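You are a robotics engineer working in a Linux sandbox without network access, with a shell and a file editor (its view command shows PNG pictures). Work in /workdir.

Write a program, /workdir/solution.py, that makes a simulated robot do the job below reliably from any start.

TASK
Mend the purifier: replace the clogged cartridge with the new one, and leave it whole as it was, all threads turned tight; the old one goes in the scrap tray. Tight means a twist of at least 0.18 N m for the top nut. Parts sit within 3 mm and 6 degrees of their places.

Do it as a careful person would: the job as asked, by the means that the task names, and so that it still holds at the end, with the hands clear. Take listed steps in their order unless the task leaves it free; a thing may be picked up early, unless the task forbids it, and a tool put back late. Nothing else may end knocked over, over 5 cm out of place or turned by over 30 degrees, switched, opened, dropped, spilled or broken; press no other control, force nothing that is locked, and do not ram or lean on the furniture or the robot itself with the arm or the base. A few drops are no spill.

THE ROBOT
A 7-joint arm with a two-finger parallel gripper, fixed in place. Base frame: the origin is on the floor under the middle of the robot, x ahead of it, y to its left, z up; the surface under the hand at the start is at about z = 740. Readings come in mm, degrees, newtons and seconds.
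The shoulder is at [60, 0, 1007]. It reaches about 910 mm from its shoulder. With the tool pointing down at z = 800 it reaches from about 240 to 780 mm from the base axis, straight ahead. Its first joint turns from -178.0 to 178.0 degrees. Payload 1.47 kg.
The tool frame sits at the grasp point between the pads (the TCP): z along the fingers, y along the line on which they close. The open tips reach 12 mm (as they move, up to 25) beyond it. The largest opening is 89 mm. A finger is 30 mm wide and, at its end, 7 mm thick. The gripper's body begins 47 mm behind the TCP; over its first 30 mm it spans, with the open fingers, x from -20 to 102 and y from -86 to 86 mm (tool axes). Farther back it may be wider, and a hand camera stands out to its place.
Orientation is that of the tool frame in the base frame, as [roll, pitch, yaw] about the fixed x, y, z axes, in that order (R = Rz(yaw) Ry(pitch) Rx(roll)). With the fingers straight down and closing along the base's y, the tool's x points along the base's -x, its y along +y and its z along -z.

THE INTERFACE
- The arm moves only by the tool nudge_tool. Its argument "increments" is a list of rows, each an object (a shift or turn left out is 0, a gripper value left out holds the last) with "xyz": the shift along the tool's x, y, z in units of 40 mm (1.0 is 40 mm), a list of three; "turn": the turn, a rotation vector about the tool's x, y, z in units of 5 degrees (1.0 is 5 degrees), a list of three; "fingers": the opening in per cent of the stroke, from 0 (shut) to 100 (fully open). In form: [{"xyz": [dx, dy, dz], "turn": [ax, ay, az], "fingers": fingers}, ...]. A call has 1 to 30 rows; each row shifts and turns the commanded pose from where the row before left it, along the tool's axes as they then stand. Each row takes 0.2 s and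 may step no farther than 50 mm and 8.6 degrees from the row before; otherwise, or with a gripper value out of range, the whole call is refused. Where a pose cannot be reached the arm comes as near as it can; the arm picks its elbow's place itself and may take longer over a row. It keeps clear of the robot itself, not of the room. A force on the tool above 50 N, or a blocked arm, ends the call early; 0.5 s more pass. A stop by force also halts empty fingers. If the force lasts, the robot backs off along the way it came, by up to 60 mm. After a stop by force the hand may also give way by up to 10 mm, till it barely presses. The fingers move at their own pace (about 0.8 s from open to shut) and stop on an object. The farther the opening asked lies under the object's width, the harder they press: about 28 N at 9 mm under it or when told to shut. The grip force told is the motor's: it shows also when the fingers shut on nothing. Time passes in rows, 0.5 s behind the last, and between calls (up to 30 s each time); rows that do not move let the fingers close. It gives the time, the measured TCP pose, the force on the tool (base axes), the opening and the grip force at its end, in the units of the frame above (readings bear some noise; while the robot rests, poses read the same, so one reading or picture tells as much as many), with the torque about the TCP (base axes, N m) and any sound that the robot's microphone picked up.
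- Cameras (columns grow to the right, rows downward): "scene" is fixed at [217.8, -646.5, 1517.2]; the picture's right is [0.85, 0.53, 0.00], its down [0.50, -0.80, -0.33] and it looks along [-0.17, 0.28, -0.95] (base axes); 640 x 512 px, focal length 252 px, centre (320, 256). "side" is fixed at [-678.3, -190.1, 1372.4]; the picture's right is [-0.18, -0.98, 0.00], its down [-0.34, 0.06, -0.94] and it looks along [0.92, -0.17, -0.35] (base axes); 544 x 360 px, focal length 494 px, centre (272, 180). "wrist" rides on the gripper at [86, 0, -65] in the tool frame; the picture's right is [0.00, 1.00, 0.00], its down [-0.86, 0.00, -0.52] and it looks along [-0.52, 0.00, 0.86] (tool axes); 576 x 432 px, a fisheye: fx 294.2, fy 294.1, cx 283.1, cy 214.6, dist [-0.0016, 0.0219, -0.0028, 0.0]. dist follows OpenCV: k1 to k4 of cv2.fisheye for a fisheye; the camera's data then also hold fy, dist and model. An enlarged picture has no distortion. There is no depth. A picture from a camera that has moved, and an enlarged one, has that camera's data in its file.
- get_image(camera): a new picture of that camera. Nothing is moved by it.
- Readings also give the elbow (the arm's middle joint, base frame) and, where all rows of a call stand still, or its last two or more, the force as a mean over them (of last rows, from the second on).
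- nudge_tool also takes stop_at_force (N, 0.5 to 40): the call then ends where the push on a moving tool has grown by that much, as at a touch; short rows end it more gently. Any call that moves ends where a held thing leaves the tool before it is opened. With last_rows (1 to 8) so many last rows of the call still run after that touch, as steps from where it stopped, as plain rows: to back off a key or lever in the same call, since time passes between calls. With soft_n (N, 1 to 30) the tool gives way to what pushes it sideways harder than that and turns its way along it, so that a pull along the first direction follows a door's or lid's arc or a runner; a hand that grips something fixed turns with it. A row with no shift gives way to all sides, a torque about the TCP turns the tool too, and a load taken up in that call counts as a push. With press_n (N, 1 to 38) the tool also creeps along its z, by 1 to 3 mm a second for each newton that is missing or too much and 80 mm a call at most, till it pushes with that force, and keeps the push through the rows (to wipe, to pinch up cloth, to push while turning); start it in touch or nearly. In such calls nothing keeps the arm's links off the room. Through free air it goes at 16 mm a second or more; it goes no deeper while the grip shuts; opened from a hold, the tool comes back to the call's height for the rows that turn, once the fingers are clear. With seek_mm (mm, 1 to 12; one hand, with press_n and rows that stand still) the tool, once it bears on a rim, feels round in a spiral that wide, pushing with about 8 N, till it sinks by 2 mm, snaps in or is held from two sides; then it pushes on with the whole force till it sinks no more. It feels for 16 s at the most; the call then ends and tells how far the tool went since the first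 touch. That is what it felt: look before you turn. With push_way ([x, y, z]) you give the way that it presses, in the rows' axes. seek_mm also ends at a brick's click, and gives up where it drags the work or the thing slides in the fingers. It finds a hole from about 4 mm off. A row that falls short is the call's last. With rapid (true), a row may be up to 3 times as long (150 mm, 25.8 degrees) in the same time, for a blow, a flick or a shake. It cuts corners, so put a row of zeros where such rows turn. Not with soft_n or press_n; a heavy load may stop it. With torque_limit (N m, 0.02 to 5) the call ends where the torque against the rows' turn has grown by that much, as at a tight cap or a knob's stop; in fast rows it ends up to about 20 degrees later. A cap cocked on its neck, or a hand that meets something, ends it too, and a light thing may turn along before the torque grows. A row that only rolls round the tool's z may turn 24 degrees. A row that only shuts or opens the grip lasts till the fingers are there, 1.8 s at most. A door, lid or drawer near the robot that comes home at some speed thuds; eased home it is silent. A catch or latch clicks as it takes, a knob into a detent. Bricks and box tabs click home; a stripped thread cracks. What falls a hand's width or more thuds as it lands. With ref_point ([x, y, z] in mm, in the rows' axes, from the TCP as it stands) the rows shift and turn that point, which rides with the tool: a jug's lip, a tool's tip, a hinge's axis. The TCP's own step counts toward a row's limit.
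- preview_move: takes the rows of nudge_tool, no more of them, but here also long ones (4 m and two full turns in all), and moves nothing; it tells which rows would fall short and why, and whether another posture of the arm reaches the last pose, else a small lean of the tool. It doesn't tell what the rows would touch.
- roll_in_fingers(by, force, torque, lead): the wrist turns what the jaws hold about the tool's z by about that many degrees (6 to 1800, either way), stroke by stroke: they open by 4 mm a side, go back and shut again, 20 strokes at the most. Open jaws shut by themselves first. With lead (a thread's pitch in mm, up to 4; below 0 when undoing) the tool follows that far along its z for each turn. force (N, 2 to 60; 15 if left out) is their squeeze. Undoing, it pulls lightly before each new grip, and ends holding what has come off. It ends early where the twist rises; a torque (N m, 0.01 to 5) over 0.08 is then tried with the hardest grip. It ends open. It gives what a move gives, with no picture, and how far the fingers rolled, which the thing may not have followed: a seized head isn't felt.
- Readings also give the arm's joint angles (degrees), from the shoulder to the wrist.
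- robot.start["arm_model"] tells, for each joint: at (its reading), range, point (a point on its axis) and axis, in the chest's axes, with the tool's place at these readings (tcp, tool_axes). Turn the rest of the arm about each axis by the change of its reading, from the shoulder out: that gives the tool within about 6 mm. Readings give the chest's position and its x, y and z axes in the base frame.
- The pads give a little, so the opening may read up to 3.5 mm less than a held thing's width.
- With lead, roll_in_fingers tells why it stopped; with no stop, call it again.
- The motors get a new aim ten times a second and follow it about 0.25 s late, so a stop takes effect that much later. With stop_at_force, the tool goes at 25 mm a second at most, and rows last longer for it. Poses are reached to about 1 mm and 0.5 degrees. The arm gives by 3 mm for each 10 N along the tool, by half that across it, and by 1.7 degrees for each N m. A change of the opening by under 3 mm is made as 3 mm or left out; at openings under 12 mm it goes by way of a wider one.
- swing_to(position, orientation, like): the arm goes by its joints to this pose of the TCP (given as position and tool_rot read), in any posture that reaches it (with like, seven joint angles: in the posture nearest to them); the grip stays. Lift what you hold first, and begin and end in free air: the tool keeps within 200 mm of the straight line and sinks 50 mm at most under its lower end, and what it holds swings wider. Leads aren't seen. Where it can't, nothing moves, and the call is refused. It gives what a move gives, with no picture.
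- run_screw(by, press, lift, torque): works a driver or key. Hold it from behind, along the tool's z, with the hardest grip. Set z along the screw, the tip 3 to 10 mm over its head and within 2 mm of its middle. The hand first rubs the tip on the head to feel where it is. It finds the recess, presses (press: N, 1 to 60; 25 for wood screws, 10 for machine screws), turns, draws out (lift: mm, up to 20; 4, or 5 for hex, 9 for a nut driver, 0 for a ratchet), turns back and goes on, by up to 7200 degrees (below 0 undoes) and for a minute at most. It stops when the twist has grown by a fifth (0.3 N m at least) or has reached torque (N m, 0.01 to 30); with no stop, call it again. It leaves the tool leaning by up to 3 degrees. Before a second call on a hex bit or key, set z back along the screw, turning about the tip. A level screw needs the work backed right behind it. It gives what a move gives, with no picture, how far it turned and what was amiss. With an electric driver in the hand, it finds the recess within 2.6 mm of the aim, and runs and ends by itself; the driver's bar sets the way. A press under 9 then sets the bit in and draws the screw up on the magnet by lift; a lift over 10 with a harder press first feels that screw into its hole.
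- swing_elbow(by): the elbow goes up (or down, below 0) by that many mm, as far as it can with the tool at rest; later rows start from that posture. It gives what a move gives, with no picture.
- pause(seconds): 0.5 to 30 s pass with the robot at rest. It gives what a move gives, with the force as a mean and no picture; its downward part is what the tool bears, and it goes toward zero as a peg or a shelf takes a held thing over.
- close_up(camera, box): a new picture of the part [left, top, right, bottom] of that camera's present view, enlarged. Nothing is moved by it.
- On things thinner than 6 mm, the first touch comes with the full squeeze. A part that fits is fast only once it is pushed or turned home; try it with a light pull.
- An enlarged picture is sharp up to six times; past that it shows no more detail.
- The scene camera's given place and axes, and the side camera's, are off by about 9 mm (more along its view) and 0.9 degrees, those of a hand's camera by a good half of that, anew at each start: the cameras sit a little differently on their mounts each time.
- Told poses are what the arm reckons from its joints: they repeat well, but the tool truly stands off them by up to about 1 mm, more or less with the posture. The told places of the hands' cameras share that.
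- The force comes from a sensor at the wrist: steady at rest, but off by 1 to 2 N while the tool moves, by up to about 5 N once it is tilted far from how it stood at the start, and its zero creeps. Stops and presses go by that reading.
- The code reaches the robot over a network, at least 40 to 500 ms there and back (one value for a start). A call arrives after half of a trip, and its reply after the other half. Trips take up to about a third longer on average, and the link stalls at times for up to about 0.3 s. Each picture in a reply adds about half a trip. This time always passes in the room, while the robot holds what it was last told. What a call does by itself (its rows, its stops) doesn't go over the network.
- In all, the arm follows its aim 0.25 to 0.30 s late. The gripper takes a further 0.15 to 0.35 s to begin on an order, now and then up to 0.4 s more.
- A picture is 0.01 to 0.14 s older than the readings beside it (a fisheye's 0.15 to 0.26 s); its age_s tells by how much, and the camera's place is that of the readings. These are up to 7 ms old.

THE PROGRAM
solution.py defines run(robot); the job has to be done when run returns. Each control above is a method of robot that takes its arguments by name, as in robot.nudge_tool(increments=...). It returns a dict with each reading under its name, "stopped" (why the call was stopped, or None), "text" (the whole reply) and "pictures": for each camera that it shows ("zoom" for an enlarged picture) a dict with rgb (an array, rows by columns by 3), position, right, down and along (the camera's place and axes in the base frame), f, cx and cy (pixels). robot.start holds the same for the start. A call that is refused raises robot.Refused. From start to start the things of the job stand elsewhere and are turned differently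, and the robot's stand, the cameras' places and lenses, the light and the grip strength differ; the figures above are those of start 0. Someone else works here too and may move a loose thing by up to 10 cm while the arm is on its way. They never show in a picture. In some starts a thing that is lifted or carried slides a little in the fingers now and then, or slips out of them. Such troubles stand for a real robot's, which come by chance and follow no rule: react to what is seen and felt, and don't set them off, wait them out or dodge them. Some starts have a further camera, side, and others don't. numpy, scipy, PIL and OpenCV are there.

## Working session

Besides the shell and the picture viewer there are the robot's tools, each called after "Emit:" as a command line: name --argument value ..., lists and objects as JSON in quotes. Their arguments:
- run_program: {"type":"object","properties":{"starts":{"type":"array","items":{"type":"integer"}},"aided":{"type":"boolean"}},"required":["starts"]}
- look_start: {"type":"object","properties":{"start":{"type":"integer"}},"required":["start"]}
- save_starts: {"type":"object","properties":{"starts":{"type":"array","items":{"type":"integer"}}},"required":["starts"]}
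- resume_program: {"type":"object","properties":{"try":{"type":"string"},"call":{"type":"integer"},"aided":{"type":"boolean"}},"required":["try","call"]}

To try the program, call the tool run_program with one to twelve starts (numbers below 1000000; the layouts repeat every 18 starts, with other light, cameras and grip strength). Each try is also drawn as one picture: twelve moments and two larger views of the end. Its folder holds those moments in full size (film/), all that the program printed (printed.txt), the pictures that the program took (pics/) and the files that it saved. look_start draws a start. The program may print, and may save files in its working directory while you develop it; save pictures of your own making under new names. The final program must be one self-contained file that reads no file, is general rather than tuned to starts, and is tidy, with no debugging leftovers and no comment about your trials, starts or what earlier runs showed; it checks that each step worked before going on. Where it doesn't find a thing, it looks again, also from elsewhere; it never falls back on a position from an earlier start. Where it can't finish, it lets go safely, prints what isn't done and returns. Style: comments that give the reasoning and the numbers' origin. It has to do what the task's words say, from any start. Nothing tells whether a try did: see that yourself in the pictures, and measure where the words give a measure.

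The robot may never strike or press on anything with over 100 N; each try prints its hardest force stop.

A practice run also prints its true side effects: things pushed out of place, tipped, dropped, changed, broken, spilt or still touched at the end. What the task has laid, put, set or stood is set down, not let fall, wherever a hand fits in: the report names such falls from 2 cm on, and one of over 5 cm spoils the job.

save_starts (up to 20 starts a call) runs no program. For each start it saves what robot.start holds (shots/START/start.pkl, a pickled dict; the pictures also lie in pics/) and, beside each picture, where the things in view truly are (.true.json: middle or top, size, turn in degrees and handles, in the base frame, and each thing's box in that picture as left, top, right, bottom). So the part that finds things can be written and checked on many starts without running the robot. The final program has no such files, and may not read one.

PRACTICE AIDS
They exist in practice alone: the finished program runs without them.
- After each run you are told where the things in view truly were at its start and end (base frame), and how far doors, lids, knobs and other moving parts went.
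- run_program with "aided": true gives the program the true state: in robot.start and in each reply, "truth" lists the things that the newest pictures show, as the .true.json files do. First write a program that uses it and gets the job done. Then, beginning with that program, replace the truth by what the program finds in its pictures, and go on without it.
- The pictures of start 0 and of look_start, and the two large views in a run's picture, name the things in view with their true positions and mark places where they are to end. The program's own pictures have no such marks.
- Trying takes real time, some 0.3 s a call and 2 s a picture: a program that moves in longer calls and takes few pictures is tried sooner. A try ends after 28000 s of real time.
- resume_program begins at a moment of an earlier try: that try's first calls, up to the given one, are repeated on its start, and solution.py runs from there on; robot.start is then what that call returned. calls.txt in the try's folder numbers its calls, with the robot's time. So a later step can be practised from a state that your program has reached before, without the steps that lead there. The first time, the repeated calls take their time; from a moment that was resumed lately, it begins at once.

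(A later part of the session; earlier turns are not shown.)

```bash
cd /workdir && cat src/b_vision.py
```

```text
# ------------------------------------------------------------------------------------ pictures

def tones(rgb):
    """The two colour ratios and the brightness, as logarithms. The 4 damps the grain in black."""
    red, green, blue = np.moveaxis(np.log(rgb + 4.0), -1, 0)
    return np.stack([red - green, blue - green, (red + green + blue) / 3], -1)


def table_tone(picture):
    """The tone of the table top, which is the one large green thing in the room."""
    tone = tones(cv2.blur(picture["rgb"], (5, 5)))[::4, ::4].reshape(-1, 3)
    green = tone[(tone[:, 0] < -0.05) & (tone[:, 1] < -0.1) & (tone[:, 2] > 3.5)]
    return np.median(green, 0) if len(green) > 200 else None


class View:
    """A picture with its camera's geometry.

    mount corrects the camera's told place: three shifts and three turns in its own axes.
    hand is the TCP, the tool's axes and the opening, where the fingers are in the picture.
    """

    def __init__(self, picture, tone, mount=np.zeros(6), hand=None):
        self.picture, self.tone, self.hand = picture, tone, hand
        self.size = np.array(picture["rgb"].shape[1::-1])
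        self.focal = np.array([picture["f"], picture.get("fy", picture["f"])])
        self.centre = np.array([picture["cx"], picture["cy"]]) - 0.5    # as an array index
        self.dist = picture["dist"] if picture.get("model") == "fisheye" else None
        self.blurred, self.classes = {}, None
        self.remount(mount)

    def remount(self, mount):
        told = np.array([self.picture[key] for key in ("right", "down", "along")], float).T
        self.eye = self.picture["position"] + told @ mount[:3]
        self.axes = told @ turned(mount[3:])

    def project(self, points):
        local = (points - self.eye) @ self.axes
        if self.dist is None:
            return local[..., :2] / np.maximum(local[..., 2:], 1e-3) * self.focal + self.centre
        off = np.maximum(np.linalg.norm(local[..., :2], axis=-1, keepdims=True), 1e-9)
        angle = np.arctan2(off, local[..., 2:])
        bent = angle * (1 + sum(k * angle ** (2 * i + 2) for i, k in enumerate(self.dist)))
        return local[..., :2] / off * bent * self.focal + self.centre

    def scale(self, point):
        """Pixels to the mm at a point."""
        return self.focal[0] / np.linalg.norm(point - self.eye)

    def inside(self, pixels):
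        return ((pixels > 2) & (pixels < self.size - 3)).all(-1)

    def behind_fingers(self, points):
        """Whether the line of sight passes through the box round either finger."""
        hidden = np.zeros(points.shape[:-1], bool)
        if self.hand is None:
            return hidden
        tcp, axes, opening = self.hand
        eye = (self.eye - tcp) @ axes
        way = (points - tcp) @ axes - eye + 1e-9
        for side in (-1, 1):
            a = (np.array([-17, side * (opening / 2 - 1.5), -90]) - eye) / way
            b = (np.array([17, side * (opening / 2 + 24), tip_reach(opening) + 2]) - eye) / way
            hidden |= np.minimum(a, b).max(-1) < np.minimum(np.maximum(a, b).min(-1), 1.0)
        return hidden

    def smooth(self, blur):
        if blur not in self.blurred:
            rgb = self.picture["rgb"].astype(np.float32)
            self.blurred[blur] = cv2.GaussianBlur(rgb, (0, 0), blur)
        return self.blurred[blur]

    def rgb_at(self, pixels, blur=0.7):
        """Interpolated colours for a table (rows by columns) of pixel places."""
        return cv2.remap(self.smooth(blur), pixels.astype(np.float32), None, cv2.INTER_LINEAR,
                         borderMode=cv2.BORDER_REPLICATE)

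    def colour_at(self, points):
        """The colour that shows at each point, or 0 where the point is out of sight."""
        if self.classes is None:
            tone = tones(self.smooth(1.0)) - self.tone
            misses = [np.linalg.norm(tone[..., :2] - hue, axis=-1) for hue in HUES.values()]
            self.classes = np.array(list(HUES))[np.argmin(misses, 0)]
            # White in the hand's shadow is about as bright as black under the lamp, so the
            # greys from two thirds of the table's brightness up to the whole count as both.
            self.classes[tone[..., 2] > 0] &= ~DARK
            self.classes[tone[..., 2] < -0.45] &= ~PALE
        pixels = self.project(points)
        index = np.clip(np.rint(pixels), 0, self.size - 1).astype(int)
        seen = self.inside(pixels) & ~self.behind_fingers(points)
        return self.classes[index[..., 1], index[..., 0]] * seen


def outline(view, shape, foot, axes, count=48):
    """The edges of a shape that a view shows: points in the shape's axes, pixels and normals."""
    eye = (view.eye - foot) @ axes
    points = [ring(radius, z, count) for radius, z in shape.rims]
    tangents = [np.cross(UP, ring(1, 0, count))] * len(points)
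    far = math.hypot(eye[0], eye[1])
    for radius, low, top in shape.solids:
        if far > 1.05 * radius and top - low > 10:
            heights = np.arange(low + 3, top - 2, 4.0)
            for side in (-1, 1):
                graze = math.atan2(eye[1], eye[0]) + side * math.acos(radius / far)
                points.append(radius * heading(math.degrees(graze)) + np.outer(heights, UP))
                tangents.append(np.tile(UP, (len(heights), 1)))
    points, tangents = np.vstack(points), np.vstack(tangents)

    way = eye - points + 1e-9
    world = foot + points @ axes.T
    pixels = view.project(world)
    seen = view.inside(pixels) & ~view.behind_fingers(world)
    a, b = (way[:, :2] ** 2).sum(1), (way[:, :2] * points[:, :2]).sum(1)
    for radius, low, top in (*shape.solids, *shape.screens):
        # Each solid is shrunk by 0.1 mm, so that it doesn't hide its own rims.
        root = np.sqrt(np.maximum(b ** 2 - a * ((points[:, :2] ** 2).sum(1) - (radius - 0.1) ** 2), 0))
        ends = (np.array([[low + 0.1], [top - 0.1]]) - points[:, 2]) / way[:, 2]
        enter = np.maximum(np.maximum((-b - root) / a, ends.min(0)), 0)
        seen &= enter >= np.minimum((-b + root) / a, ends.max(0))
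    along = unit(view.project(world + 0.1 * tangents @ axes.T) - pixels + 1e-12)
    return points[seen], pixels[seen], along[seen, ::-1] * [1, -1]


def nearest_edges(view, pixels, normals, reach):
    """For each outline point the best edge along its normal, and a weight from 0 to 1."""
    steps = np.arange(-reach - 1, reach + 1.1, 0.5)
    line = pixels[:, None] + steps[:, None] * normals[:, None]
    along = (normals[:, ::-1] * [1, -1])[:, None]
    profile = sum(view.rgb_at(line + side * along) for side in (-2, 0, 2)) / 3
    slope = np.linalg.norm(profile[:, 2:] - profile[:, :-2], axis=-1)
    before, here, after = slope[:, :-2], slope[:, 1:-1], slope[:, 2:]
    steps = steps[2:-2]
    merit = np.sqrt(here) * (here >= before) * (here > after) * np.exp(-0.8 * (steps / reach) ** 2)
    best = np.arange(len(pixels)), merit.argmax(1)
    a, b, c = before[best], here[best], after[best]
    shift = steps[best[1]] + 0.25 * np.clip((a - c) / np.minimum(a - 2 * b + c, -1e-6), -1, 1)
    # An edge counts fully from about 8 % of the brightness a pixel; grain makes up to 2 %.
    contrast = b / (np.linalg.norm(profile.mean(1), axis=-1) + 30)
    weight = np.clip((contrast - 0.015) / 0.05, 0, 1) * (merit[best] > 0)
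    return pixels + shift[:, None] * normals, weight


def adjust(misfit, weight, start, tolerance):
    """Least squares that disregards misfits far beyond the tolerance.

    The unknowns are in units of their expected spread, and are drawn to 0 accordingly.
    """
    x, size = np.array(start, float), len(start)
    for _ in range(5):
        residual = misfit(x)
        slopes = np.array([(misfit(x + 1e-3 * e) - residual) / 1e-3 for e in np.eye(size)])
        weighted = slopes * weight / (1 + (residual / tolerance) ** 2)
        x -= np.linalg.solve(weighted @ slopes.T + np.eye(size), weighted @ residual + x)
    return x


def slide(view, shape, foot, axes, shifts):
    """Of the shifts of a shape, the one that lays its outline on the strongest edges."""
    points, _, normals = outline(view, shape, foot, axes, 32)
    if len(points) < 8:
        return 0.0, foot
    blur = max(1, round(0.7 * view.scale(foot + axes @ points.mean(0))))
    pixels = view.project(foot + points @ axes.T + shifts[:, None])
    across = blur * normals
    step = view.rgb_at(pixels + across, blur) - view.rgb_at(pixels - across, blur)
    # The root and the cap keep a few bright edges from outvoting many faint ones.
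    score = (np.sqrt(np.minimum(np.linalg.norm(step, axis=-1), 60)) * view.inside(pixels)).mean(1)
    return score.max(), foot + shifts[score.argmax()]


Sighting = namedtuple("Sighting", "foot axes merit size", defaults=[0, 0])


def fit(view, shape, foot, axes, spread, frame=UPRIGHT):
    """Refine a pose by the edges in a view. The merit is the share found of the outline's points.

    spread tells how far the pose may be off, along and about the frame's axes.
    """
    top = max(z for _, z in shape.rims) * UP

    def posed(x):
        motion = x * spread
        new = turned(frame @ motion[3:]) @ axes
        return foot + axes @ top + frame @ motion[:3] - new @ top, new

    def misfit(x):
        new_foot, new_axes = posed(x)
        return ((view.project(new_foot + points @ new_axes.T) - edges) * normals).sum(1)

    x = np.zeros(6)
    scale = view.scale(foot + axes @ top)
    slack = shape.slack * scale
    for reach in 2 + slack + np.array([scale, scale / 3, 0]):
        points, pixels, normals = outline(view, shape, *posed(x))
        if len(points) < 24:
            return Sighting(foot, axes)
        edges, weight = nearest_edges(view, pixels, normals, reach)
        # Neighbouring points err alike, so all of them together count as 60 of their own.
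        x = adjust(misfit, weight * 60 / len(points), x, reach / 3)
    found = np.minimum(2 * weight, 1) * (np.abs(misfit(x)) < 0.8 + slack)
    return Sighting(*posed(x), found.mean(), len(points))


def colour_match(view, shape, feet, axes):
    """For a shape at each of these feet, the share of its faces that shows the right colour."""
    shares = []
    for radius, z, colour in shape.faces:
        shown = view.colour_at(feet[:, None] + ring(radius, z, 8) @ axes.T)
        shares.append((shown & colour > 0).sum(1) / np.maximum((shown > 0).sum(1), 6))
    return np.mean(shares, 0)


def find(view, shape, feet, least=0.5, axes=UPRIGHT, guesses=12):
    """The best sighting of a shape with its foot near one of these points, or None."""
    radius, z, colour = shape.faces[0]
    feet = feet[(view.colour_at(feet[:, None] + ring(radius, z, 3) @ axes.T) & colour).any(1)]
    match = colour_match(view, shape, feet, axes)
    feet, match = feet[match > 0.6], match[match > 0.6]
    # A thing stands out where its colour ends beyond its widest rim; the leaflet's paper doesn't.
    radius, z = max(shape.rims)
    beyond = view.colour_at(feet[:, None] + ring(radius + 6, z, 12) @ axes.T)
    match += 0.5 * (beyond & shape.faces[-1][2] == 0).mean(1)
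    spread = (5, 5, 1, 0, 0, 8 if abs(axes[2, 2]) < 0.9 else 0)     # a lying thing has a heading
    sightings = []
    while len(feet) and len(sightings) < guesses:
        guess = feet[match.argmax()]
        seen = fit(view, shape, slide(view, shape, guess, axes, square(10, 1))[1], axes, spread)
        merit = seen.merit * colour_match(view, shape, seen.foot[None], seen.axes)[0]
        sightings.append(seen._replace(foot=at_height(seen.foot, guess[2]), merit=merit))
        others = (apart(feet, guess) > 12) | (feet[:, 2] != guess[2])
        feet, match = feet[others], match[others]
    return max((seen for seen in sightings if seen.merit >= least), key=lambda seen: seen.merit, default=None)


def calibrate(views, shape, foot):
    """The camera's mount and the foot of one upright shape, from views all round it."""
    spread = np.array([10, 10, 10, 5, 5, 5, 0.5, 0.5, 0.5])     # the mount's as given

    def locate(x, view):
        view.remount((x * spread)[3:])
        return foot + (x * spread)[:3]

    # Where the shape seems to stand in each view by itself gives a first estimate.
    top = max(z for _, z in shape.rims) * UP
    seeming = []
    for view in views:
        _, guess = slide(view, shape, locate(np.zeros(9), view), UPRIGHT,
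                         lattice(1.5, (-14, 14), (-14, 14), (-9, 9)))
        seen = fit(view, shape, guess, UPRIGHT, (5, 5, 5, 0, 0, 0))
        seeming.append((seen.foot + top - view.eye) @ view.axes)

    def offsets(x):
        return np.concatenate([(locate(x, view) + top - view.eye) @ view.axes - place
                               for view, place in zip(views, seeming)])

    def misfit(x):
        return np.concatenate([((view.project(locate(x, view) + points) - edges) * normals).sum(1)
                               for view, points, normals, edges, _ in found])

    x = adjust(offsets, 1.0, adjust(offsets, 1.0, np.zeros(9), 20), 2)
    for reach in (8, 5, 3, 2):
        found = []
        for view in views:
            points, pixels, normals = outline(view, shape, locate(x, view), UPRIGHT)
            if len(points):
                found.append((view, points, normals, *nearest_edges(view, pixels, normals, reach)))
        weight = np.concatenate([entry[-1] for entry in found])
        x = adjust(misfit, weight, x, reach / 3)
    merit = (np.minimum(2 * weight, 1) * (np.abs(misfit(x)) < 1.5)).mean()
    return Sighting(foot + (x * spread)[:3], UPRIGHT, merit), (x * spread)[3:]


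def patches(view, colour, around, reach, step):
    """The connected patches of a colour on the level of a point, the largest first."""
    cells = around + square(reach, step)
    side = round(math.sqrt(len(cells)))
    labels, _ = ndimage.label((view.colour_at(cells) & colour > 0).reshape(side, side))
    sizes = np.bincount(labels.ravel())[1:]
    return [cells[labels.ravel() == 1 + k] for k in np.argsort(-sizes)[:8]]


def find_tray(view, around, reach):
    """The middle of the red tray's floor, where the whole of its rim is in view, or None."""
    for patch in patches(view, RED, around + TRAY_RIM * UP, reach, 3):
        middle, size, _ = cv2.minAreaRect(patch[:, :2].astype(np.float32))
        # Seen aslant, its near wall adds to the size.
        if np.abs(np.sort(size) - TRAY_SIZE).max() < 20:
            return at_height(middle, around[2] + TRAY_FLOOR)
    return None


def base_axes(view, rod):
    """The purifier's axes, x toward the tap: those that lay its base's edge between grey and green."""
    def border(margin):
        points = lattice(10, *[(low - margin, high + margin) for low, high in BASE_SPANS])
        edge = ((points == points.min(0)) | (points == points.max(0))).any(1)
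        return np.c_[points[edge], np.full(edge.sum(), BASE_TOP)]

    def match(axes):
        inner, outer = (view.colour_at(rod + border(margin) @ axes.T) for margin in (-8, 12))
        return (inner & GREY > 0).mean() + (outer == GREEN).mean()

    return max((turned(yaw * UP) for yaw in range(0, 360, 3)), key=match)
```

```bash
cd /workdir && cat src/c_arm.py && cat src/z_dev.py
```

```text
# ----------------------------------------------------------------------------------------- arm

class Kinematics:
    """The arm's model, to tell beforehand which poses it reaches."""

    def __init__(self, start):
        model = start["arm_model"]
        self.rest, self.limits = np.array(model["at"], float), np.array(model["range"], float)
        chest = np.array(start["chest position"], float)
        self.points, self.tcp = chest + model["point"], chest + model["tcp"]
        self.joint_axes = unit(np.array(model["axis"], float))
        self.tool_axes = np.array(model["tool_axes"], float).T

    def forward(self, angles):
        turn, shift, points, axes = np.eye(3), np.zeros(3), [], []
        for point, axis, change in zip(self.points, self.joint_axes, angles - self.rest):
            points.append(turn @ point + shift)
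            axes.append(turn @ axis)
            joint = turned(axes[-1] * change)
            turn, shift = joint @ turn, joint @ (shift - points[-1]) + points[-1]
        return turn @ self.tcp + shift, turn @ self.tool_axes, np.array(points), np.array(axes)

    def posture(self, tcp, axes):
        """Joint angles with the elbow up that give this pose, or None."""
        angles = np.array([azimuth_of(tcp), 10, 0, 70, 0, 60, 0], float)
        ease = np.array([1, 1, 0.3, 1, 1, 1, 1])    # the third joint would tip the elbow sideways
        for _ in range(60):
            place, turn, points, joints = self.forward(angles)
            # A turn is weighed by the way it makes at 300 mm, about the length of the hand.
            miss = np.r_[tcp - place, 300 * np.radians(turn_of(axes @ turn.T))]
            if np.linalg.norm(miss) < 0.2:
                return angles
            slopes = np.r_[np.cross(joints, place - points).T, 300 * joints.T] * ease
            change = np.degrees(slopes.T @ np.linalg.solve(slopes @ slopes.T + 100 * np.eye(6), miss))
            change *= ease * min(1, 15 / np.abs(change).max())
            angles = np.clip(angles + change, *self.limits.T)
        return None

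    def reaches(self, tcp, axes):
        return self.posture(tcp, axes) is not None

    def nearest(self, tcp, axes):
        """The point itself, or the nearest one toward or from the robot that the arm reaches."""
        way = 1 if apart(tcp, SHOULDER) > 500 else -1
        for back in range(0, 300, 6):
            if self.reaches(short_of(tcp, way * back), axes):
                return short_of(tcp, way * back)
        raise Mishap("the place is out of reach")


def fingers(opening):
    """A row that sets the opening, given in mm of the stroke of 88.7."""
    return {"fingers": float(np.clip(opening / 0.887, 0, 100))}


def rolls(angle):
    """Rows that roll the tool about its z, by the 24 degrees that such a row may turn."""
    count = math.ceil(abs(angle) / 24)
    return [{"turn": [0.0, 0.0, angle / count / 5]}] * count


def rows_between(start, end, step):
    """Rows along the straight way between two poses, within the limits of 50 mm and 8.6 degrees."""
    shift, turn = end[0] - start[0], turn_of(start[1].T @ end[1])
    count = max(1, math.ceil(np.linalg.norm(shift) / step), math.ceil(np.linalg.norm(turn) / 8))
    return [{"xyz": (shift @ start[1] @ turned(turn * i / count) / count / 40).tolist(),
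             "turn": (turn / count / 5).tolist()} for i in range(count)]


REST = [{}, {}]     # the arm follows 0.3 s late, and a picture is up to 0.26 s old


class Arm:
    """Moves in the base frame. Each move starts from the measured pose, so errors don't add up."""

    def __init__(self, robot):
        self.robot = robot
        self.model = Kinematics(robot.start)
        self.holding = None     # the width of the thing in the fingers
        self.note(robot.start)

    def note(self, reply):
        self.reply = reply
        self.tcp = np.array(reply["position"], float)
        self.axes = Rotation.from_euler("xyz", reply["tool_rot"], degrees=True).as_matrix()
        self.opening = reply["width"]
        self.push = reply["ft_force"][2]
        self.stopped = reply["stopped"] or ""

    def do(self, rows, **options):
        """Run rows, and tell whether they ran to their end."""
        for first in range(0, len(rows), 30):
            self.note(self.robot.nudge_tool(increments=rows[first:first + 30], **options))
            # The pads give by up to 3.5 mm; fingers that are closer than that have lost the thing.
            if self.holding and (self.opening < self.holding - 5 or "left the tool" in self.stopped):
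                self.holding = None
                raise Mishap("it slipped out of the fingers")
            if self.stopped:
                return False
        return True

    def move(self, *poses, opening=None):
        """Go through free air, by way of these poses; with a load, at half the speed."""
        rows = []
        for start, end in zip(((self.tcp, self.axes),) + poses, poses):
            rows += rows_between(start, end, 22 if self.holding else 45)
        if opening is not None:
            rows[0].update(fingers(opening))
        if not self.do(rows + REST):
            raise Mishap(f"a move was cut short: {self.stopped}")

    def settle(self, tcp, axes):
        """Go to a pose closely. The joints stick by some 0.5 mm, so a correction may be needed."""
        for _ in range(3):
            self.move((tcp, axes))
            if apart(self.tcp, tcp) < 0.7:
                return

    def feel(self, tcp, force, gentle=12.0):
        """Go straight toward a point till something is touched. Tell whether nothing was.

        The first and last stretch go in short rows, since a stop takes effect 0.3 s late.
        """
        before, way = self.push, tcp - self.tcp
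        ends = way * min(0.5, gentle / max(np.linalg.norm(way), 1e-6))
        marks = [(point, self.axes) for point in (self.tcp, self.tcp + ends, tcp - ends, tcp)]
        rows = [row for start, end, step in zip(marks, marks[1:], (2, 45, 2))
                for row in rows_between(start, end, step)]
        done = self.do(rows + REST, stop_at_force=force)
        # A touch in the very last row is not reported as a stop, but shows in the readings.
        return done and np.linalg.norm(self.tcp - tcp) < 2.5 and abs(self.push - before) < force

    def roll(self, angle):
        if not self.do(rolls(angle) + REST):
            raise Mishap(f"a roll was cut short: {self.stopped}")

    def seek(self):
        """Feel for the hole with a thing that bears on its rim, then ease off the 8 N push."""
        self.do(REST, press_n=8, seek_mm=7, push_way=(-UP @ self.axes).tolist())
        self.move((self.tcp + 2.5 * UP, self.axes))

    def twist(self, **arguments):
        """Turn the thing between the fingers for up to a minute, and tell by how much."""
        self.holding = None
        self.note(self.robot.roll_in_fingers(force=28, **arguments))
        if "hold nothing" in self.stopped:
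            raise Mishap("there is nothing between the fingers")
        return abs(self.reply["fingers rolled"])

    def swing(self, tcp, axes):
        """Go by the joints to a pose high over the table, and into the elbow-up posture."""
        tcp = self.model.nearest(tcp, axes)
        self.note(self.robot.swing_to(
            position=tcp.tolist(), like=self.model.posture(tcp, axes).tolist(),
            orientation=Rotation.from_matrix(axes).as_euler("xyz", degrees=True).tolist()))
        self.do(REST)

    def close(self, width):
        """Shut the fingers, and tell whether they hold something of this width."""
        self.do([fingers(0)])
        if abs(self.opening - width) < 3:
            self.holding = self.opening
        return self.holding is not None

    def open(self, opening):
        self.holding = None
        self.do([fingers(opening)])




# ======== development harness (not part of the final program)
import pickle, time, traceback
np.set_printoptions(precision=1, suppress=True, linewidth=200)
_run = run
_out = []
def log(tag, *a):
    if tag == 'hold':
        name, same, moved, foot, axes, arm = a
        f = lambda s: f"d={(s.foot + s.axes[:,2]*0 - foot) @ arm.axes} tip={turn_of(s.axes @ axes.T) @ arm.axes[:,1]:.1f} m={s.merit:.2f}"
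        _say(f"  hold {name}: same {f(same)} | moved {f(moved)}")
    elif tag == 'lost':
        pass
    else:
        _say('  ' + tag + ' ' + ' '.join(f'{x:.2f}' if isinstance(x, float) else str(x) for x in a))
def _say(s):
    _out.append(s)
_print = print
def print(*a):
    _say('!! ' + ' '.join(map(str, a))); _print(f'[{_spy.n}]', *a)
class _Spy:
    def __init__(s, robot):
        s.robot = robot; s.start = robot.start; s.Refused = robot.Refused; s.calls = []; s.n = 0; s.t0 = time.time()
    def __getattr__(s, name):
        def call(**kw):
            r = getattr(s.robot, name)(**kw); s.n += 1
            import sys
            who = []; f = sys._getframe(1)
            while f and len(who) < 5:
                if f.f_code.co_name not in ('do', '<lambda>', 'view', 'mend', 'run'): who.append(f.f_code.co_name)
                if f.f_code.co_name == 'mend': break
                f = f.f_back
            s.calls.append((name, kw, {k: v for k, v in r.items()}, who))
            if 'position' in r and name not in ('get_image', 'close_up'):
                _say(f"{s.n} t={r['time_s']} {'<'.join(who)} p={r['position']} F={r['ft_force']} w={r['width']} {(r['stopped'] or '')[:90]} {r.get('the tool went since the first touch') or ''} {r.get('sound') or ''}{' OOR' if 'out of reach' in r['text'] else ''}")
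            else:
                _say(f"{s.n} {name} {'<'.join(who)} " + '; '.join(f"{t['name'][:5]} {t.get('centre', t.get('top'))}{' T%s' % t['tilt'] if t.get('tilt') else ''}" for t in r.get('truth', []) if t['name'] != 'purifier base'))
            return r
        return call
def _traced(fn, show):
    def g(*a, **k):
        r = fn(*a, **k); _say('  ' + fn.__name__ + ' ' + show(r)); return r
    return g
find = _traced(find, lambda r: 'None' if r is None else f'{r.foot} {r.merit:.2f}')
find_tray = _traced(find_tray, str)
calibrate = _traced(calibrate, lambda r: f'{r[0].foot} {r[0].merit:.2f} {np.round(r[1], 2).tolist()}')
def run(robot):
    global _spy
    _spy = _Spy(robot)
    try:
        _run(_spy)
    except Exception:
        print(traceback.format_exc(limit=-2))
    finally:
        open('log.txt', 'w').write('\n'.join(_out) + '\n')
        pickle.dump((robot.start, _spy.calls), open('calls.pkl', 'wb'))
        _print(f'calls {_spy.n}, real {time.time() - _spy.t0:.0f} s')
```

```bash
cd /workdir && cat src/d_job.py
```

```text
# ----------------------------------------------------------------------------------------- job

HOVER = 45          # with the TCP so high over a thing, the finger tips clear it by 20 mm
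SPARE = 16          # the fingers open by so much more than a part's width
STAND_OFF = 75      # from so far short of a place, the camera sees it past the held part
STEEPEST = 60       # the lean at which the wrist still clears the table, with the tips on it
PITCH = 1.25        # the rod is 8 mm thick, with a metric thread
THREAD_TOP = 167    # the nut's boss takes 4 mm of the rod before its thread begins
TIGHT = 0.4         # N m: twice what is asked for, since the wrist's reading is noisy
ATTEMPTS = 8


class Job:
    def __init__(self, robot):
        self.robot, self.arm = robot, Arm(robot)
        # Leaning by 30 degrees, the hand keeps its body clear of the rod and its camera looks
        # straight down. The nut is held upright, to be turned by the last joint. Each grip is
        # as deep as the rod, or what lies under the part, allows.
        self.old, self.new = (
            Part(name, cartridge_shape(colour), 40, 82, 49.6, 30, (0, 76), (90,))
            for name, colour in (("clogged cartridge", BROWN), ("new cartridge", PALE)))
        self.plate = Part("pressure plate", PLATE, 116, 35, 26, 30, (0, 4), (124.5, 180))
        self.housing = Part("housing", HOUSING, 32, 100, 72, 30, (0, 110), (90, 180))
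        self.nut = Part("top nut", NUT, 160, 26.5, 35.4, 0, (4, 19), (90, 180))
        self.parts = [self.old, self.new, self.plate, self.housing, self.nut]
        self.stack = [self.old, self.plate, self.housing, self.nut]
        self.table = TABLE_Z
        self.rod = self.base_axes = self.tray = None
        self.held = self.hold = None        # the part in the hand, and its pose in tool axes
        self.mount = np.zeros(6)
        self.tone = table_tone(robot.start["pictures"]["wrist"])
        self.lens = View(robot.start["pictures"]["wrist"], None)
        self.lens_pose = self.arm.tcp, self.arm.axes
        self.floor_plan = None

    # ---- looking

    def view(self, picture):
        if self.tone is None:
            self.tone = table_tone(picture)
        hand = self.arm.tcp, self.arm.axes, self.arm.opening
        return View(picture, np.zeros(3) if self.tone is None else self.tone, self.mount, hand)

    def wide(self):
        return self.view(self.robot.get_image(camera="wrist")["pictures"]["wrist"])

    def zoom(self, point, radius):
        """An enlarged picture of the ball round a point."""
        tcp, axes = self.lens_pose
        same = tcp + axes @ ((point - self.arm.tcp) @ self.arm.axes)
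        half = min(radius * self.lens.scale(same), 200)
        middle = np.clip(self.lens.project(same), half, self.lens.size - half)
        box = [int(value) for value in (*(middle - half), *(middle + half))]
        return self.view(self.robot.close_up(camera="wrist", box=box)["pictures"]["zoom"])

    def look_down(self, point, height):
        """Bring the camera straight over a point, or as near as the arm gets."""
        axes = hand_axes(azimuth_of(point), 30)
        self.travel(at_height(short_of(point, 42), self.table + height), axes)   # camera's offset

    def lookouts(self):
        """Directions to look in: first beside the tray, if a fixed camera shows it, then all round."""
        first = azimuth_of(self.arm.tcp)
        for name, picture in self.robot.start["pictures"].items():
            tone = table_tone(picture)
            if name != "side" and tone is not None:
                reds = patches(View(picture, tone), RED, at_height(SHOULDER, self.table), 900, 10)
                if reds and len(reds[0]) > 50:      # half of the tray's area
                    first = azimuth_of(reds[0].mean(0)) - 25
                    break
        return [first + turn for turn in (0, 45, -45, 90, -90) if abs(first + turn) < 130]

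    def survey(self):
        """Find the purifier, and from over it the tray, the new cartridge and the free table."""
        whole = stacked(self.stack)
        for azimuth in self.lookouts():
            # From 530 mm over the table, the camera takes in all of it that the arm can reach.
            self.arm.swing(at_height(SHOULDER + 480 * heading(azimuth), self.table + 430),
                           hand_axes(azimuth, 30))
            view = self.wide()
            seen = find(view, whole, at_height(view.eye, self.table), 420, least=0.4)
            if seen and self.confirm(seen.foot, view):
                return
        raise Stuck("the purifier was not found")

    def confirm(self, foot, overview):
        """Look closely at the purifier's top, and learn from it how the camera truly sits."""
        whole, azimuth = stacked(self.stack), azimuth_of(foot)
        top = self.nut.seat + self.nut.height
        self.arm.move((short_of(foot, 30) + (top + 56) * UP, hand_axes(azimuth, 30)))
        views = [self.zoom(foot + top * UP, 70)]
        sightings = [find(views[0], whole, foot + rise * UP, 25, least=0.4) for rise in (-8, -4, 0, 4, 8)]
        seen = best_of(sightings)
        if not seen:
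            return False
        # The camera's error turns with the hand, while the purifier stays: that tells them apart.
        foot = at_height(seen.foot, self.table)
        self.arm.move((short_of(foot, 20) + (top + 36) * UP, hand_axes(azimuth)))
        for roll in (0, -120, 240):
            if roll:
                self.arm.roll(roll)
            views.append(self.zoom(foot + self.nut.seat * UP, 62))
        self.arm.roll(-120)
        seen, mount = calibrate([overview] + views, whole, foot)
        if seen.merit < 0.4:
            return False
        self.mount, self.rod, self.table = mount, seen.foot, seen.foot[2]
        self.base_axes = base_axes(overview, self.rod)
        self.floor_plan = overview
        self.tray = find_tray(overview, self.rod, 600)
        seen = find(overview, self.new.shape, self.rod, 500)
        self.new.foot = seen and seen.foot
        return True

    def search(self, finder, near, name):
        """Apply a finder to pictures from ever farther up and round a point, till it finds."""
        places = [(near, 260, 160), (near, 430, 420)]
        for turn in (0, -30, 30, -60, 60):
            places.append((SHOULDER + 520 * heading(azimuth_of(self.rod) + turn), 430, 420))
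        for point, height, reach in places:
            self.look_down(point, height)
            found = finder(self.wide(), at_height(point, self.table), reach)
            if found is not None:
                return found
        raise Stuck(f"the {name} was not found")

    def check_rod(self, view):
        """See in a close view that the purifier stands where it did; follow it if not."""
        def finder(view, around, reach):
            return find(view, stacked(self.stack), around, reach, least=0.35)

        seen = finder(view, self.rod, 12)
        if not seen:
            self.rod = self.search(finder, self.rod, "purifier").foot
            raise Mishap("the purifier was not seen in its place")
        # The parts have up to 2 mm of play on the rod, and one view errs by 1 mm.
        if apart(seen.foot, self.rod) > 3:
            self.rod = seen.foot

    def locate(self, part):
        """Find a loose part, and which way up it is."""
        def finder(view, around, reach):
            return find(view, part.shape, around, reach) or \
                find(view, part.shape, self.rod + part.seat * UP, 4)

        seen = self.search(finder, self.rod if part.foot is None else part.foot, part.name)
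        part.foot, part.axes = seen.foot, seen.axes

    def sight(self, part):
        """Look closely at a part from just over it. Tell whether it is where it was thought."""
        view = self.zoom(part.foot + part.axes[:, 2] * part.height, part.radius + 35)
        seen = find(view, part.shape, part.foot, 12, least=0.4, axes=part.axes)
        # The nut's flutes blur its outline by 2 mm in so close a view.
        if seen and (part is not self.nut or apart(seen.foot, part.foot) > 3):
            part.foot = seen.foot
        if not seen and part in self.stack:
            self.check_rod(view)
        return seen is not None

    # ---- keeping clear

    def posts(self, without=None):
        """What stands on the table, as upright cylinders: rows of x, y, radius and top."""
        def of_purifier(spans, radius, height):
            places = self.rod[:2] + lattice(2 * radius / 1.5, *spans) @ self.base_axes[:2, :2].T
            return [(*place, radius, self.table + height) for place in places]

        inner = [(low + 12, high - 12) for low, high in BASE_SPANS]
        posts = of_purifier(inner, 17, BASE_TOP) + of_purifier(TAP_SPANS, 9, ROD_TOP)
        posts.append((*self.rod[:2], self.housing.radius, self.table + ROD_TOP))
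        if self.tray is not None:
            posts.append((*self.tray[:2], math.hypot(*TRAY_SIZE) / 2, self.table + TRAY_RIM))
        for part in self.parts:
            if part not in (*self.stack, self.held, without) and part.foot is not None:
                posts.append((*part.middle()[:2], part.radius, part.foot[2] + part.height))
        return np.array(posts)

    def room(self, tcp, axes, opening, posts):
        """The least distance between the hand in this pose and the posts."""
        points = (tcp + hand_points(opening) @ axes.T)[:, None]
        return np.maximum(apart(points, posts) - posts[:, 2], points[..., 2] - posts[:, 3]).min()

    def clear_height(self, axes):
        """The TCP's height at which the hand and what it holds pass over the purifier."""
        top = self.nut.seat + self.nut.height if self.nut in self.stack else ROD_TOP
        below = 27 if self.held is None else max(27, self.hang(axes))    # 27: the finger tips
        return self.table + top + 10 + below

    def travel(self, tcp, axes, opening=None):
        """Go up, across and down to a pose."""
        arm = self.arm
        level = max(self.clear_height(arm.axes), self.clear_height(axes))
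        way = [(arm.model.nearest(at_height(tcp, max(level, tcp[2])), axes), axes),
               (arm.model.nearest(tcp, axes), axes)]
        if arm.tcp[2] < level - 2:
            way.insert(0, (arm.model.nearest(at_height(arm.tcp, level), arm.axes), arm.axes))
        arm.move(*way, opening=opening)

    def straighten(self):
        """Long turning lets the elbow drift sideways: bring it up again, high over the purifier."""
        if abs(self.arm.reply["joint angles"][2]) > 20:
            self.look_down(self.arm.tcp, 260)
            self.arm.swing(self.arm.tcp, self.arm.axes)

    def way_in(self, part):
        """The best grip on a part that the arm reaches and that leaves room for the hand."""
        posts = self.posts(without=part)
        on_rod = apart(part.foot, self.rod) < 10

        def worth(grip):
            room = 15 if on_rod else self.room(grip.tcp, grip.axes, grip.width + SPARE, posts)
            return min(room, 15) - grip.cost

        for grip in sorted(grips(part), key=worth, reverse=True):
            if self.arm.model.reaches(grip.tcp, grip.axes):
                return grip
        raise Mishap(f"the {part.name} is out of reach")

    def free_sites(self):
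        """Places for the held part on the bare table, the nearest to the purifier first."""
        part, posts = self.held, self.posts()
        sites = self.rod + square(400, 20)
        reach = apart(sites, SHOULDER)
        sites = sites[(reach > 440) & (reach < 600)]    # within reach at every lean that is used
        for other in self.parts:
            # Fingers and links span up to 86 mm to a side; 140 also leaves room for the neighbour.
            if other is not part and other not in self.stack and other.foot is not None:
                sites = sites[apart(sites, other.middle()) > 140]
        sites = sites[(apart(sites[:, None], posts) - posts[:, 2]).min(1) > part.radius + 40]
        shown = self.floor_plan.colour_at(sites[:, None] + np.vstack([ring(r, 0, 16) for r in (20, 45, 70)]))
        sites = sites[((shown == GREEN) | (shown == 0)).mean(1) > 0.97]
        tried = []
        for site in sorted(sites, key=lambda site: apart(site, self.rod)):
            if all(apart(site, other) > 60 for other in tried) and \
                    self.room(*self.pose_for(site), self.arm.opening + SPARE, posts) > 25:
                tried.append(site)
                yield site

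    # ---- holding

    def take(self, part):
        """Get a part into the hand, upright and in its proper grip, and lift it."""
        # An upturned part takes two quarter turns, and one that lies awkwardly one move more.
        for _ in range(5):
            self.straighten()
            if part in self.stack:
                part.foot, part.axes = self.rod + part.seat * UP, UPRIGHT
            else:
                self.locate(part)
            grip = self.way_in(part)
            self.pick(part, grip)
            if grip.proper:
                return
            self.put_aside(part)
        raise Mishap(f"the {part.name} does not stay upright")

    def pick(self, part, grip):
        arm = self.arm
        top = part.foot[2] + part.overhang(-part.axes)
        if apart(part.foot, self.rod) < 10:
            top = max(top, self.table + ROD_TOP)
        self.travel(at_height(grip.tcp, top + HOVER), grip.axes, grip.width + SPARE)
        thought = part.foot
        if not self.sight(part):
            raise Mishap(f"the {part.name} is not where it was")
        tcp = grip.tcp + part.foot - thought
        arm.settle(at_height(tcp, top + HOVER - 12), grip.axes)
        if not arm.feel(tcp, 5, gentle=4):
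            raise Mishap(f"the fingers met something on their way to the {part.name}")
        if part is self.nut and part in self.stack:
            self.unscrew()
        if not arm.close(grip.width):
            raise Mishap(f"the fingers did not close on the {part.name}")
        foot = (part.foot - arm.tcp) @ arm.axes * [1, 0, 1]     # the fingers centre it
        self.held, self.hold = part, Sighting(foot, arm.axes.T @ part.axes, 1.0)
        if part in self.stack:
            self.stack.remove(part)
        if not arm.feel(arm.tcp + 6 * UP, 6):
            self.release()
            raise Mishap(f"the {part.name} is stuck")
        if apart(part.foot, self.rod) < 10:
            self.draw_off()

    def draw_off(self):
        """Lift the held part straight off the rod. It may slide down in the fingers meanwhile."""
        arm = self.arm
        for _ in range(3):
            missing = self.table + ROD_TOP + 8 - self.underside()
            if missing < 3:
                return
            arm.move((arm.tcp + missing * UP, arm.axes))
            self.check_hold()

    def hang(self, axes):
        """How far the held part reaches below the TCP with the hand turned this way."""
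        return self.held.overhang(axes @ self.hold.axes) - (axes @ self.hold.foot)[2]

    def underside(self):
        return self.arm.tcp[2] - self.hang(self.arm.axes)

    def check_hold(self):
        """See how the part lies in the fingers. Between the pads it can shift and tip."""
        arm, part = self.arm, self.held
        foot, axes = arm.tcp + arm.axes @ self.hold.foot, arm.axes @ self.hold.axes
        view = self.zoom(foot + axes @ (part.height * UP), part.radius + 25)
        tries = []
        for tip in range(-30, 31, 6):
            tipped = turned(tip * arm.axes[:, 1]) @ axes
            start = foot + (axes - tipped) @ (part.height * UP)
            shifts = lattice(1.5, (-21, 21), (0, 0), (-9, 24)) @ arm.axes.T
            score, start = slide(view, part.shape, start, tipped, shifts)
            tries.append((score, start, tipped))
        same = fit(view, part.shape, foot, axes, (2, 0.5, 2, 0, 0, 0), arm.axes)
        moved = max((fit(view, part.shape, start, tipped, (3, 0.5, 3, 0, 5, 0), arm.axes)
                     for _, start, tipped in sorted(tries, key=lambda entry: -entry[0])[:3]),
                    key=lambda seen: seen.merit)
        log("hold", part.name, same, moved, foot, axes, arm)
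        # One view errs by up to 3 mm along its line of sight, so smaller shifts are not believed.
        if moved.merit > max(same.merit + 0.15, 0.5) and np.linalg.norm(moved.foot - foot) > 4:
            self.hold = Sighting((moved.foot - arm.tcp) @ arm.axes, arm.axes.T @ moved.axes, moved.merit)

    def pose_for(self, place):
        """The hand's pose that holds the part on a place, as nearly upright as it can."""
        axis = self.hold.axes[:, 2]
        lean = (math.degrees(math.atan2(axis[0], -axis[2])) + 90) % 360 - 90
        axes = hand_axes(azimuth_of(place), min(lean, STEEPEST))
        return self.held.foot_on(place, axes @ self.hold.axes) - axes @ self.hold.foot, axes

    def carry(self, place):
        self.travel(*self.pose_for(place))

    def lower(self, level):
        """Lower the held part till it bears on something, and tell how far over a level that is."""
        if self.arm.feel(self.arm.tcp + (level - 7 - self.underside()) * UP, 4, gentle=14):
            raise Mishap(f"there is nothing under the {self.held.name}")
        log("gap", self.held.name, self.underside() - level)
        return self.underside() - level

    def release(self):
        """Open the fingers and draw them up off the part."""
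        arm, part = self.arm, self.held
        part.foot, part.axes = arm.tcp + arm.axes @ self.hold.foot, arm.axes @ self.hold.axes
        self.held = None
        arm.open(arm.opening + SPARE)
        top = part.foot[2] + part.overhang(-part.axes)
        arm.move((arm.model.nearest(at_height(arm.tcp, top + HOVER), arm.axes), arm.axes))

    def set_down(self, place):
        """Put the held part on a flat place."""
        part = self.held
        self.carry(place + 35 * UP)
        # At the steepest lean the finger tips meet the table up to 10 mm before a flat part.
        if self.lower(place[2]) > 12:
            self.check_hold()
            if self.underside() > place[2] + 12:
                raise Mishap(f"the {part.name} did not come down on its place")
        self.release()
        part.fallen = part.axes[2, 2] < 0.98
        if not part.fallen:
            part.foot, part.axes = at_height(part.foot, place[2]), UPRIGHT
            if not self.sight(part):
                raise Mishap(f"the {part.name} does not stand where it was put")

    # ---- the steps

    def put_aside(self, part):
        for _, site in zip(range(5), self.free_sites()):
            self.carry(short_of(site, STAND_OFF) + (ROD_TOP + 10) * UP)
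            shown = self.wide().colour_at(site + np.vstack([ring(r, 0, 24) for r in (10, 25, 40)]))
            if ((shown == GREEN) | (shown == 0)).mean() > 0.9:
                return self.set_down(site)
        raise Stuck(f"there is no free place for the {part.name}")

    def scrap(self, part):
        def finder(view, around, reach):
            return find_tray(view, around, reach + 100)

        near = self.rod if self.tray is None else self.tray
        # The whole tray shows past the cartridge from twice the usual stand-off.
        self.carry(at_height(short_of(near, 2 * STAND_OFF), self.table + ROD_TOP + 10))
        self.tray = finder(self.wide(), at_height(near, self.table), 160)
        if self.tray is None:
            self.tray = self.search(finder, short_of(near, STAND_OFF), "scrap tray")
        self.set_down(self.tray)

    def thread_on(self, part):
        """Lower the held part over the rod on to its seat, and screw it home if it is the nut."""
        arm, tip = self.arm, self.table + ROD_TOP
        self.carry(at_height(short_of(self.rod, STAND_OFF), tip + 10))
        self.check_rod(self.zoom(at_height(self.rod, tip - 40), 75))
        self.check_hold()
        self.carry(at_height(self.rod, tip + 10))
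        arm.settle(*self.pose_for(at_height(self.rod, tip + 8)))
        # On the rod's tip even the nut stays 4 mm too high.
        level = self.table + (THREAD_TOP if part is self.nut else part.seat)
        if self.lower(level) > 2:
            arm.seek()
            if self.lower(level) > 2.5:
                self.check_hold()
        if self.underside() > level + 2.5:
            self.draw_off()
            self.put_aside(part)
            raise Mishap(f"the {part.name} did not go down over the rod")
        if part is self.nut:
            self.screw()
        else:
            self.release()
        part.foot, part.axes = self.rod + part.seat * UP, UPRIGHT
        if not self.sight(part):
            raise Mishap(f"the {part.name} does not sit in its place")
        self.stack.append(part)

    def unscrew(self):
        """Undo the nut between the fingers, till it comes off its thread."""
        for _ in range(6):      # a call turns it by about 1000 degrees, and it needs 2200
            self.arm.twist(by=-1800, lead=-PITCH)
            log("roll", self.arm.reply["fingers rolled"], self.arm.reply["strokes"])
            if "come off" in self.arm.stopped:
                self.nut.foot = self.arm.tcp - self.nut.grip * UP
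                return
        raise Mishap("the nut does not come off")

    def screw(self):
        """Run the held nut down its thread and tighten it."""
        arm, nut = self.arm, self.nut
        self.held, nut.foot = None, self.rod + THREAD_TOP * UP
        angle = 0
        for _ in range(5):
            angle += arm.twist(by=1800, lead=PITCH, torque=TIGHT)
            log("roll", self.arm.reply["fingers rolled"], self.arm.reply["strokes"])
            if "rose to the torque" in arm.stopped:
                break
        else:
            raise Mishap("the nut does not take its thread")
        if angle / 360 * PITCH < THREAD_TOP - nut.seat - 2:
            self.stack.append(nut)
            raise Mishap("the nut is tight before it is down")
        # A fresh grip at the full depth must not get it any farther.
        arm.settle(self.rod + (nut.seat + nut.grip) * UP, arm.axes)
        for _ in range(3):
            if arm.twist(by=180, lead=PITCH, torque=TIGHT) < 30 and "rose to the torque" in arm.stopped:
                break
        else:
            self.stack.append(nut)
            raise Mishap("the nut does not get tight")
        arm.open(nut.width + 2 * SPARE)
        arm.move((arm.tcp + 20 * UP, arm.axes))
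        self.travel(self.rod + (nut.seat + nut.height + HOVER) * UP, hand_axes(azimuth_of(self.rod), 30))

    def shift(self, part, deliver):
        """Take a part and deliver it, starting afresh after a mishap."""
        for _ in range(ATTEMPTS):
            try:
                if self.held is not part:
                    self.take(part)
                return deliver(part)
            except Mishap as mishap:
                print(f"{part.name}: {mishap}")
                if self.held and not self.arm.holding:
                    self.held, part.foot, part.axes = None, at_height(self.arm.tcp, self.table), UPRIGHT
                if not self.held:
                    part.fallen = True
                    self.arm.open(88)
        raise Stuck(f"the {part.name} could not be moved")

    def mend(self):
        self.survey()
        for part in (self.nut, self.housing, self.plate):
            self.shift(part, self.put_aside)
        self.shift(self.old, self.scrap)
        for part in (self.new, self.plate, self.housing, self.nut):
            self.shift(part, self.thread_on)


def run(robot):
    job = Job(robot)
    try:
        job.mend()
        print("The purifier is mended.")
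    except (Stuck, Mishap, robot.Refused) as reason:
        print(f"Not done: {reason}")
```

```bash
cd /workdir && ls dev runs | head -120 && cat dev/t2.py && cat dev/x2.py && cat dev/marks.py && cat dev/pic.py && cat dev/replay.py && nproc
```

```text
dev:
cal.py
col.py
e1.py
e2.py
e3.py
e4.py
e5.py
e6.py
e7.py
e8.py
fallen.pkl
geo.py
k2.py
kin.py
lg.sh
lib.py
lib2.py
m.py
marks.py
ms.py
pic.py
replay.py
t1.py
t2.py
v.py
vis.py
x1.py
x2.py

runs:
002_start0
003_start0
004_start0
005_start0
006_start0
006_start1
007_start0
008_start0
009_start0
010_start0
011_start0
012_start15
012_start2
012_start4
012_start9
013_start10
013_start11
013_start13
013_start15
013_start2
013_start3
013_start4
013_start5
013_start6
013_start7
013_start8
013_start9
014_start7
015_start7
016_start10
016_start11
016_start12
016_start13
016_start14
016_start15
016_start16
016_start4
016_start5
016_start6
016_start8
016_start9
017_start0
017_start1
017_start10
017_start12
017_start16
017_start17
017_start2
017_start3
017_start4
017_start5
017_start7
017_start9
import sys,pickle,time; sys.path.insert(0,'/workdir/dev')
import numpy as np
exec(open('/workdir/src/a_base.py').read()+open('/workdir/src/b_vision.py').read())
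np.set_printoptions(precision=1,suppress=True,linewidth=200)
P={'clogged cartridge':Part('o',cartridge_shape(BROWN),40,82,49.6,30,(0,76),(90,)),'new cartridge':Part('n',cartridge_shape(PALE),40,82,49.6,30,(0,76),(90,)),
'pressure plate':Part('p',PLATE,116,35,26,30,(0,4),(124.5,180)),'filter housing':Part('h',HOUSING,32,100,72,30,(0,110),(90,180)),'top nut':Part('t',NUT,160,26.5,35.4,0,(4,19),(90,180))}
def mkview(o,p):
    tone=table_tone(o['start']); 
    if tone is None: tone=table_tone(o['over'])
    return View(p['pic'],tone,np.array(o['mount']),(np.array(p['pos']),Rotation.from_euler('xyz',p['rot'],degrees=True).as_matrix(),p['w']))
if __name__=='__main__':
  O=pickle.load(open('/workdir/dev/fallen.pkl','rb'))
  which=[int(x) for x in sys.argv[1].split(',')]
  for i,o in enumerate(O):
    if o['t']['centre'][2]<700 or (len(sys.argv)>2 and not any(a in o['t']['name'] for a in sys.argv[2:])): continue
    part=P[o['t']['name']]
    for k in which:
        if k>=len(o['pics']): continue
        p=o['pics'][k]; v=mkview(o,p); c=np.array(p['t']['centre']); t0=time.time()
        places=at_height(c+[5,-7,0],o['rod'][2])+square(24 if k==2 else 100)
        res={}
        for ax in part.rests():
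            s=find(v,part.shape,part.foot_on(places,ax),0.1,ax,4)
            if s:
                tilt=round(math.degrees(math.acos(np.clip(ax[2,2],-1,1)))); mid=s.foot+s.axes[:,2]*part.height/2
                res.setdefault(tilt,[]).append((s.merit,s.size,round(float(apart(mid,c)),1),round(math.degrees(math.atan2(s.axes[1,2],s.axes[0,2])))))
        txt=''
        for tilt,l in res.items():
            l.sort(reverse=True); b=l[0]; txt+=f" | {tilt}: {b[0]:.2f} n{b[1]} e{b[2]} h{b[3]}"
            other=[x for x in l if abs((x[3]-b[3]+180)%360-180)>20 and (part.name not in 'on' or abs((x[3]-b[3])%360-180)>20)]
            if other: txt+=f" ({other[0][0]:.2f})"
        print(i,part.name,p['t'].get('tilt'),k,txt,f'{time.time()-t0:.1f}s')

def _run(robot):
    job = Job(robot); arm = job.arm
    rng = np.random.default_rng(int(abs(robot.start['pictures']['scene']['position'][0]) * 10))
    job.survey()
    for part in (job.nut, job.housing, job.plate):
        job.shift(part, job.put_aside)
    marks = []
    names = {job.nut: 'top nut', job.housing: 'filter housing', job.plate: 'pressure plate', job.old: 'clogged cartridge', job.new: 'new cartridge'}
    for part in (job.old, job.housing, job.new, job.plate, job.nut):
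        try:
            flip = rng.random() < (0.3 if part in (job.old, job.new) else 0.6)
            if part is job.nut: part.lean = 45 if flip else 0
            job.take(part)
            site = next(s for s in job.free_sites() if apart(s, job.rod) > 170 and apart(s, SHOULDER) > 520)
            az = azimuth_of(site)
            job.carry(site + 200 * UP)
            arm.move((site + 260 * UP, hand_axes(az, 60)))
            arm.move((site + 200 * UP, hand_axes(az, 95)))
            if flip: arm.roll(165)
            job.held = None; arm.open(88)
            if flip: arm.roll(-165)
            arm.move((site + 300 * UP, hand_axes(az, 60)))
            arm.do([{}] * 10)
            job.look_down(site, 430)
            r = robot.get_image(camera='wrist'); n430 = robot.n
            t = [t for t in r['truth'] if t['name'] == names[part]]
            if not t: part.foot = None; _say('not in view'); continue
            t = t[0]; c = np.array(t['centre']); _say(str(t))
            part.foot = at_height(c, job.table)
            job.look_down(c, 260); job.wide(); n260 = robot.n
            job.look_down(c, 215); job.zoom(c, part.height / 2 + 45); nz = robot.n
            marks.append((part.name, t, n430, n260, nz))
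        except (Mishap, Stuck, StopIteration) as e:
            print(part.name, repr(e)); job.held = None; arm.open(88)
    pickle.dump(dict(marks=marks, mount=job.mount, tone=job.tone, rod=job.rod, base_axes=job.base_axes), open('marks.pkl', 'wb'))
import pickle,glob,re
out=[]
for d in sorted(glob.glob('/workdir/runs/017_*')):
    L=open(d+'/log.txt').read().split('\n'); s,c=pickle.load(open(d+'/calls.pkl','rb'))
    cal=[l for l in L if l.startswith('  calibrate')][-1]
    nums=[float(x) for x in re.findall(r'-?\d+\.?\d*',cal)]
    n=0
    for k,l in enumerate(L):
        m=re.match(r'(\d+) ',l)
        if m: n=int(m.group(1))
        if l.startswith("{'name'"):
            t=eval(l); pics=[]
            for i in range(n-1,min(n+4,len(c))):
                if c[i][0] in('get_image','close_up'):
                    j=i-1
                    while c[j][0] in('get_image','close_up'): j-=1
                    r=c[j][2]; tt=[x for x in c[i][2]['truth'] if x['name']==t['name']]
                    pics.append(dict(call=i+1,pic=list(c[i][2]['pictures'].values())[0],pos=r['position'],rot=r['tool_rot'],w=r['width'],truth=c[i][2]['truth'],t=tt[0] if tt else t))
            out.append(dict(run=d.split('/')[-1],t=pics[-1]['t'],pics=pics,rod=nums[:3],mount=nums[4:10],start=s['pictures']['wrist'],over=[x[2]['pictures']['wrist'] for x in c[:12] if x[0]=='get_image'][-1]))
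pickle.dump(out,open('/workdir/dev/fallen.pkl','wb'))
for i,o in enumerate(out): print(i,o['run'],o['t']['name'],o['t']['centre'],o['t'].get('tilt'),o['t']['yaw'],[p['call'] for p in o['pics']])
# pic.py out.png size run:call[:x0,y0,x1,y1] ...
import sys,pickle,numpy as np,cv2
from PIL import Image
out,size=sys.argv[1],int(sys.argv[2]); tiles=[]; cache={}
for spec in sys.argv[3:]:
    p=spec.split(':')
    if p[0] not in cache: cache={p[0]:pickle.load(open(f'/workdir/runs/{p[0]}/calls.pkl','rb'))[1]}
    im=list(cache[p[0]][int(p[1])-1][2]['pictures'].values())[0]['rgb']
    if len(p)>2:
        x0,y0,x1,y1=map(int,p[2].split(',')); im=im[y0:y1,x0:x1]
    k=size/max(im.shape[:2]); im=cv2.resize(im,None,fx=k,fy=k,interpolation=cv2.INTER_AREA if k<1 else cv2.INTER_CUBIC)
    t=np.zeros((size,size,3),np.uint8); t[:im.shape[0],:im.shape[1]]=(255*(im[:size,:size]/255.)**0.75).astype(np.uint8)
    cv2.putText(t,spec.split('_')[-1][:14],(3,14),0,0.45,(255,255,0),1); tiles.append(t)
n=min(len(tiles),1300//size)
while len(tiles)%n: tiles.append(tiles[0]*0)
Image.fromarray(np.vstack([np.hstack(tiles[i:i+n]) for i in range(0,len(tiles),n)])).save(out)
# replay.py run : feed the recorded replies to the present solution, as long as the kinds of call agree
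import sys,pickle; sys.path.insert(0,'/workdir')
import os; os.chdir('/tmp')
import solution as S
start,calls=pickle.load(open(f'/workdir/runs/{sys.argv[1]}/calls.pkl','rb'))
class End(BaseException): pass
class R:
    class Refused(Exception): pass
    def __init__(s): s.start=start; s.i=0
    def __getattr__(s,name):
        def call(**kw):
            if s.i>=len(calls) or calls[s.i][0]!=name: raise End(f'{s.i} {name} {str(kw)[:200]}')
            s.i+=1; return calls[s.i-1][2]
        return call
try: S.run(R())
except End as e: print('END',e)
2
```

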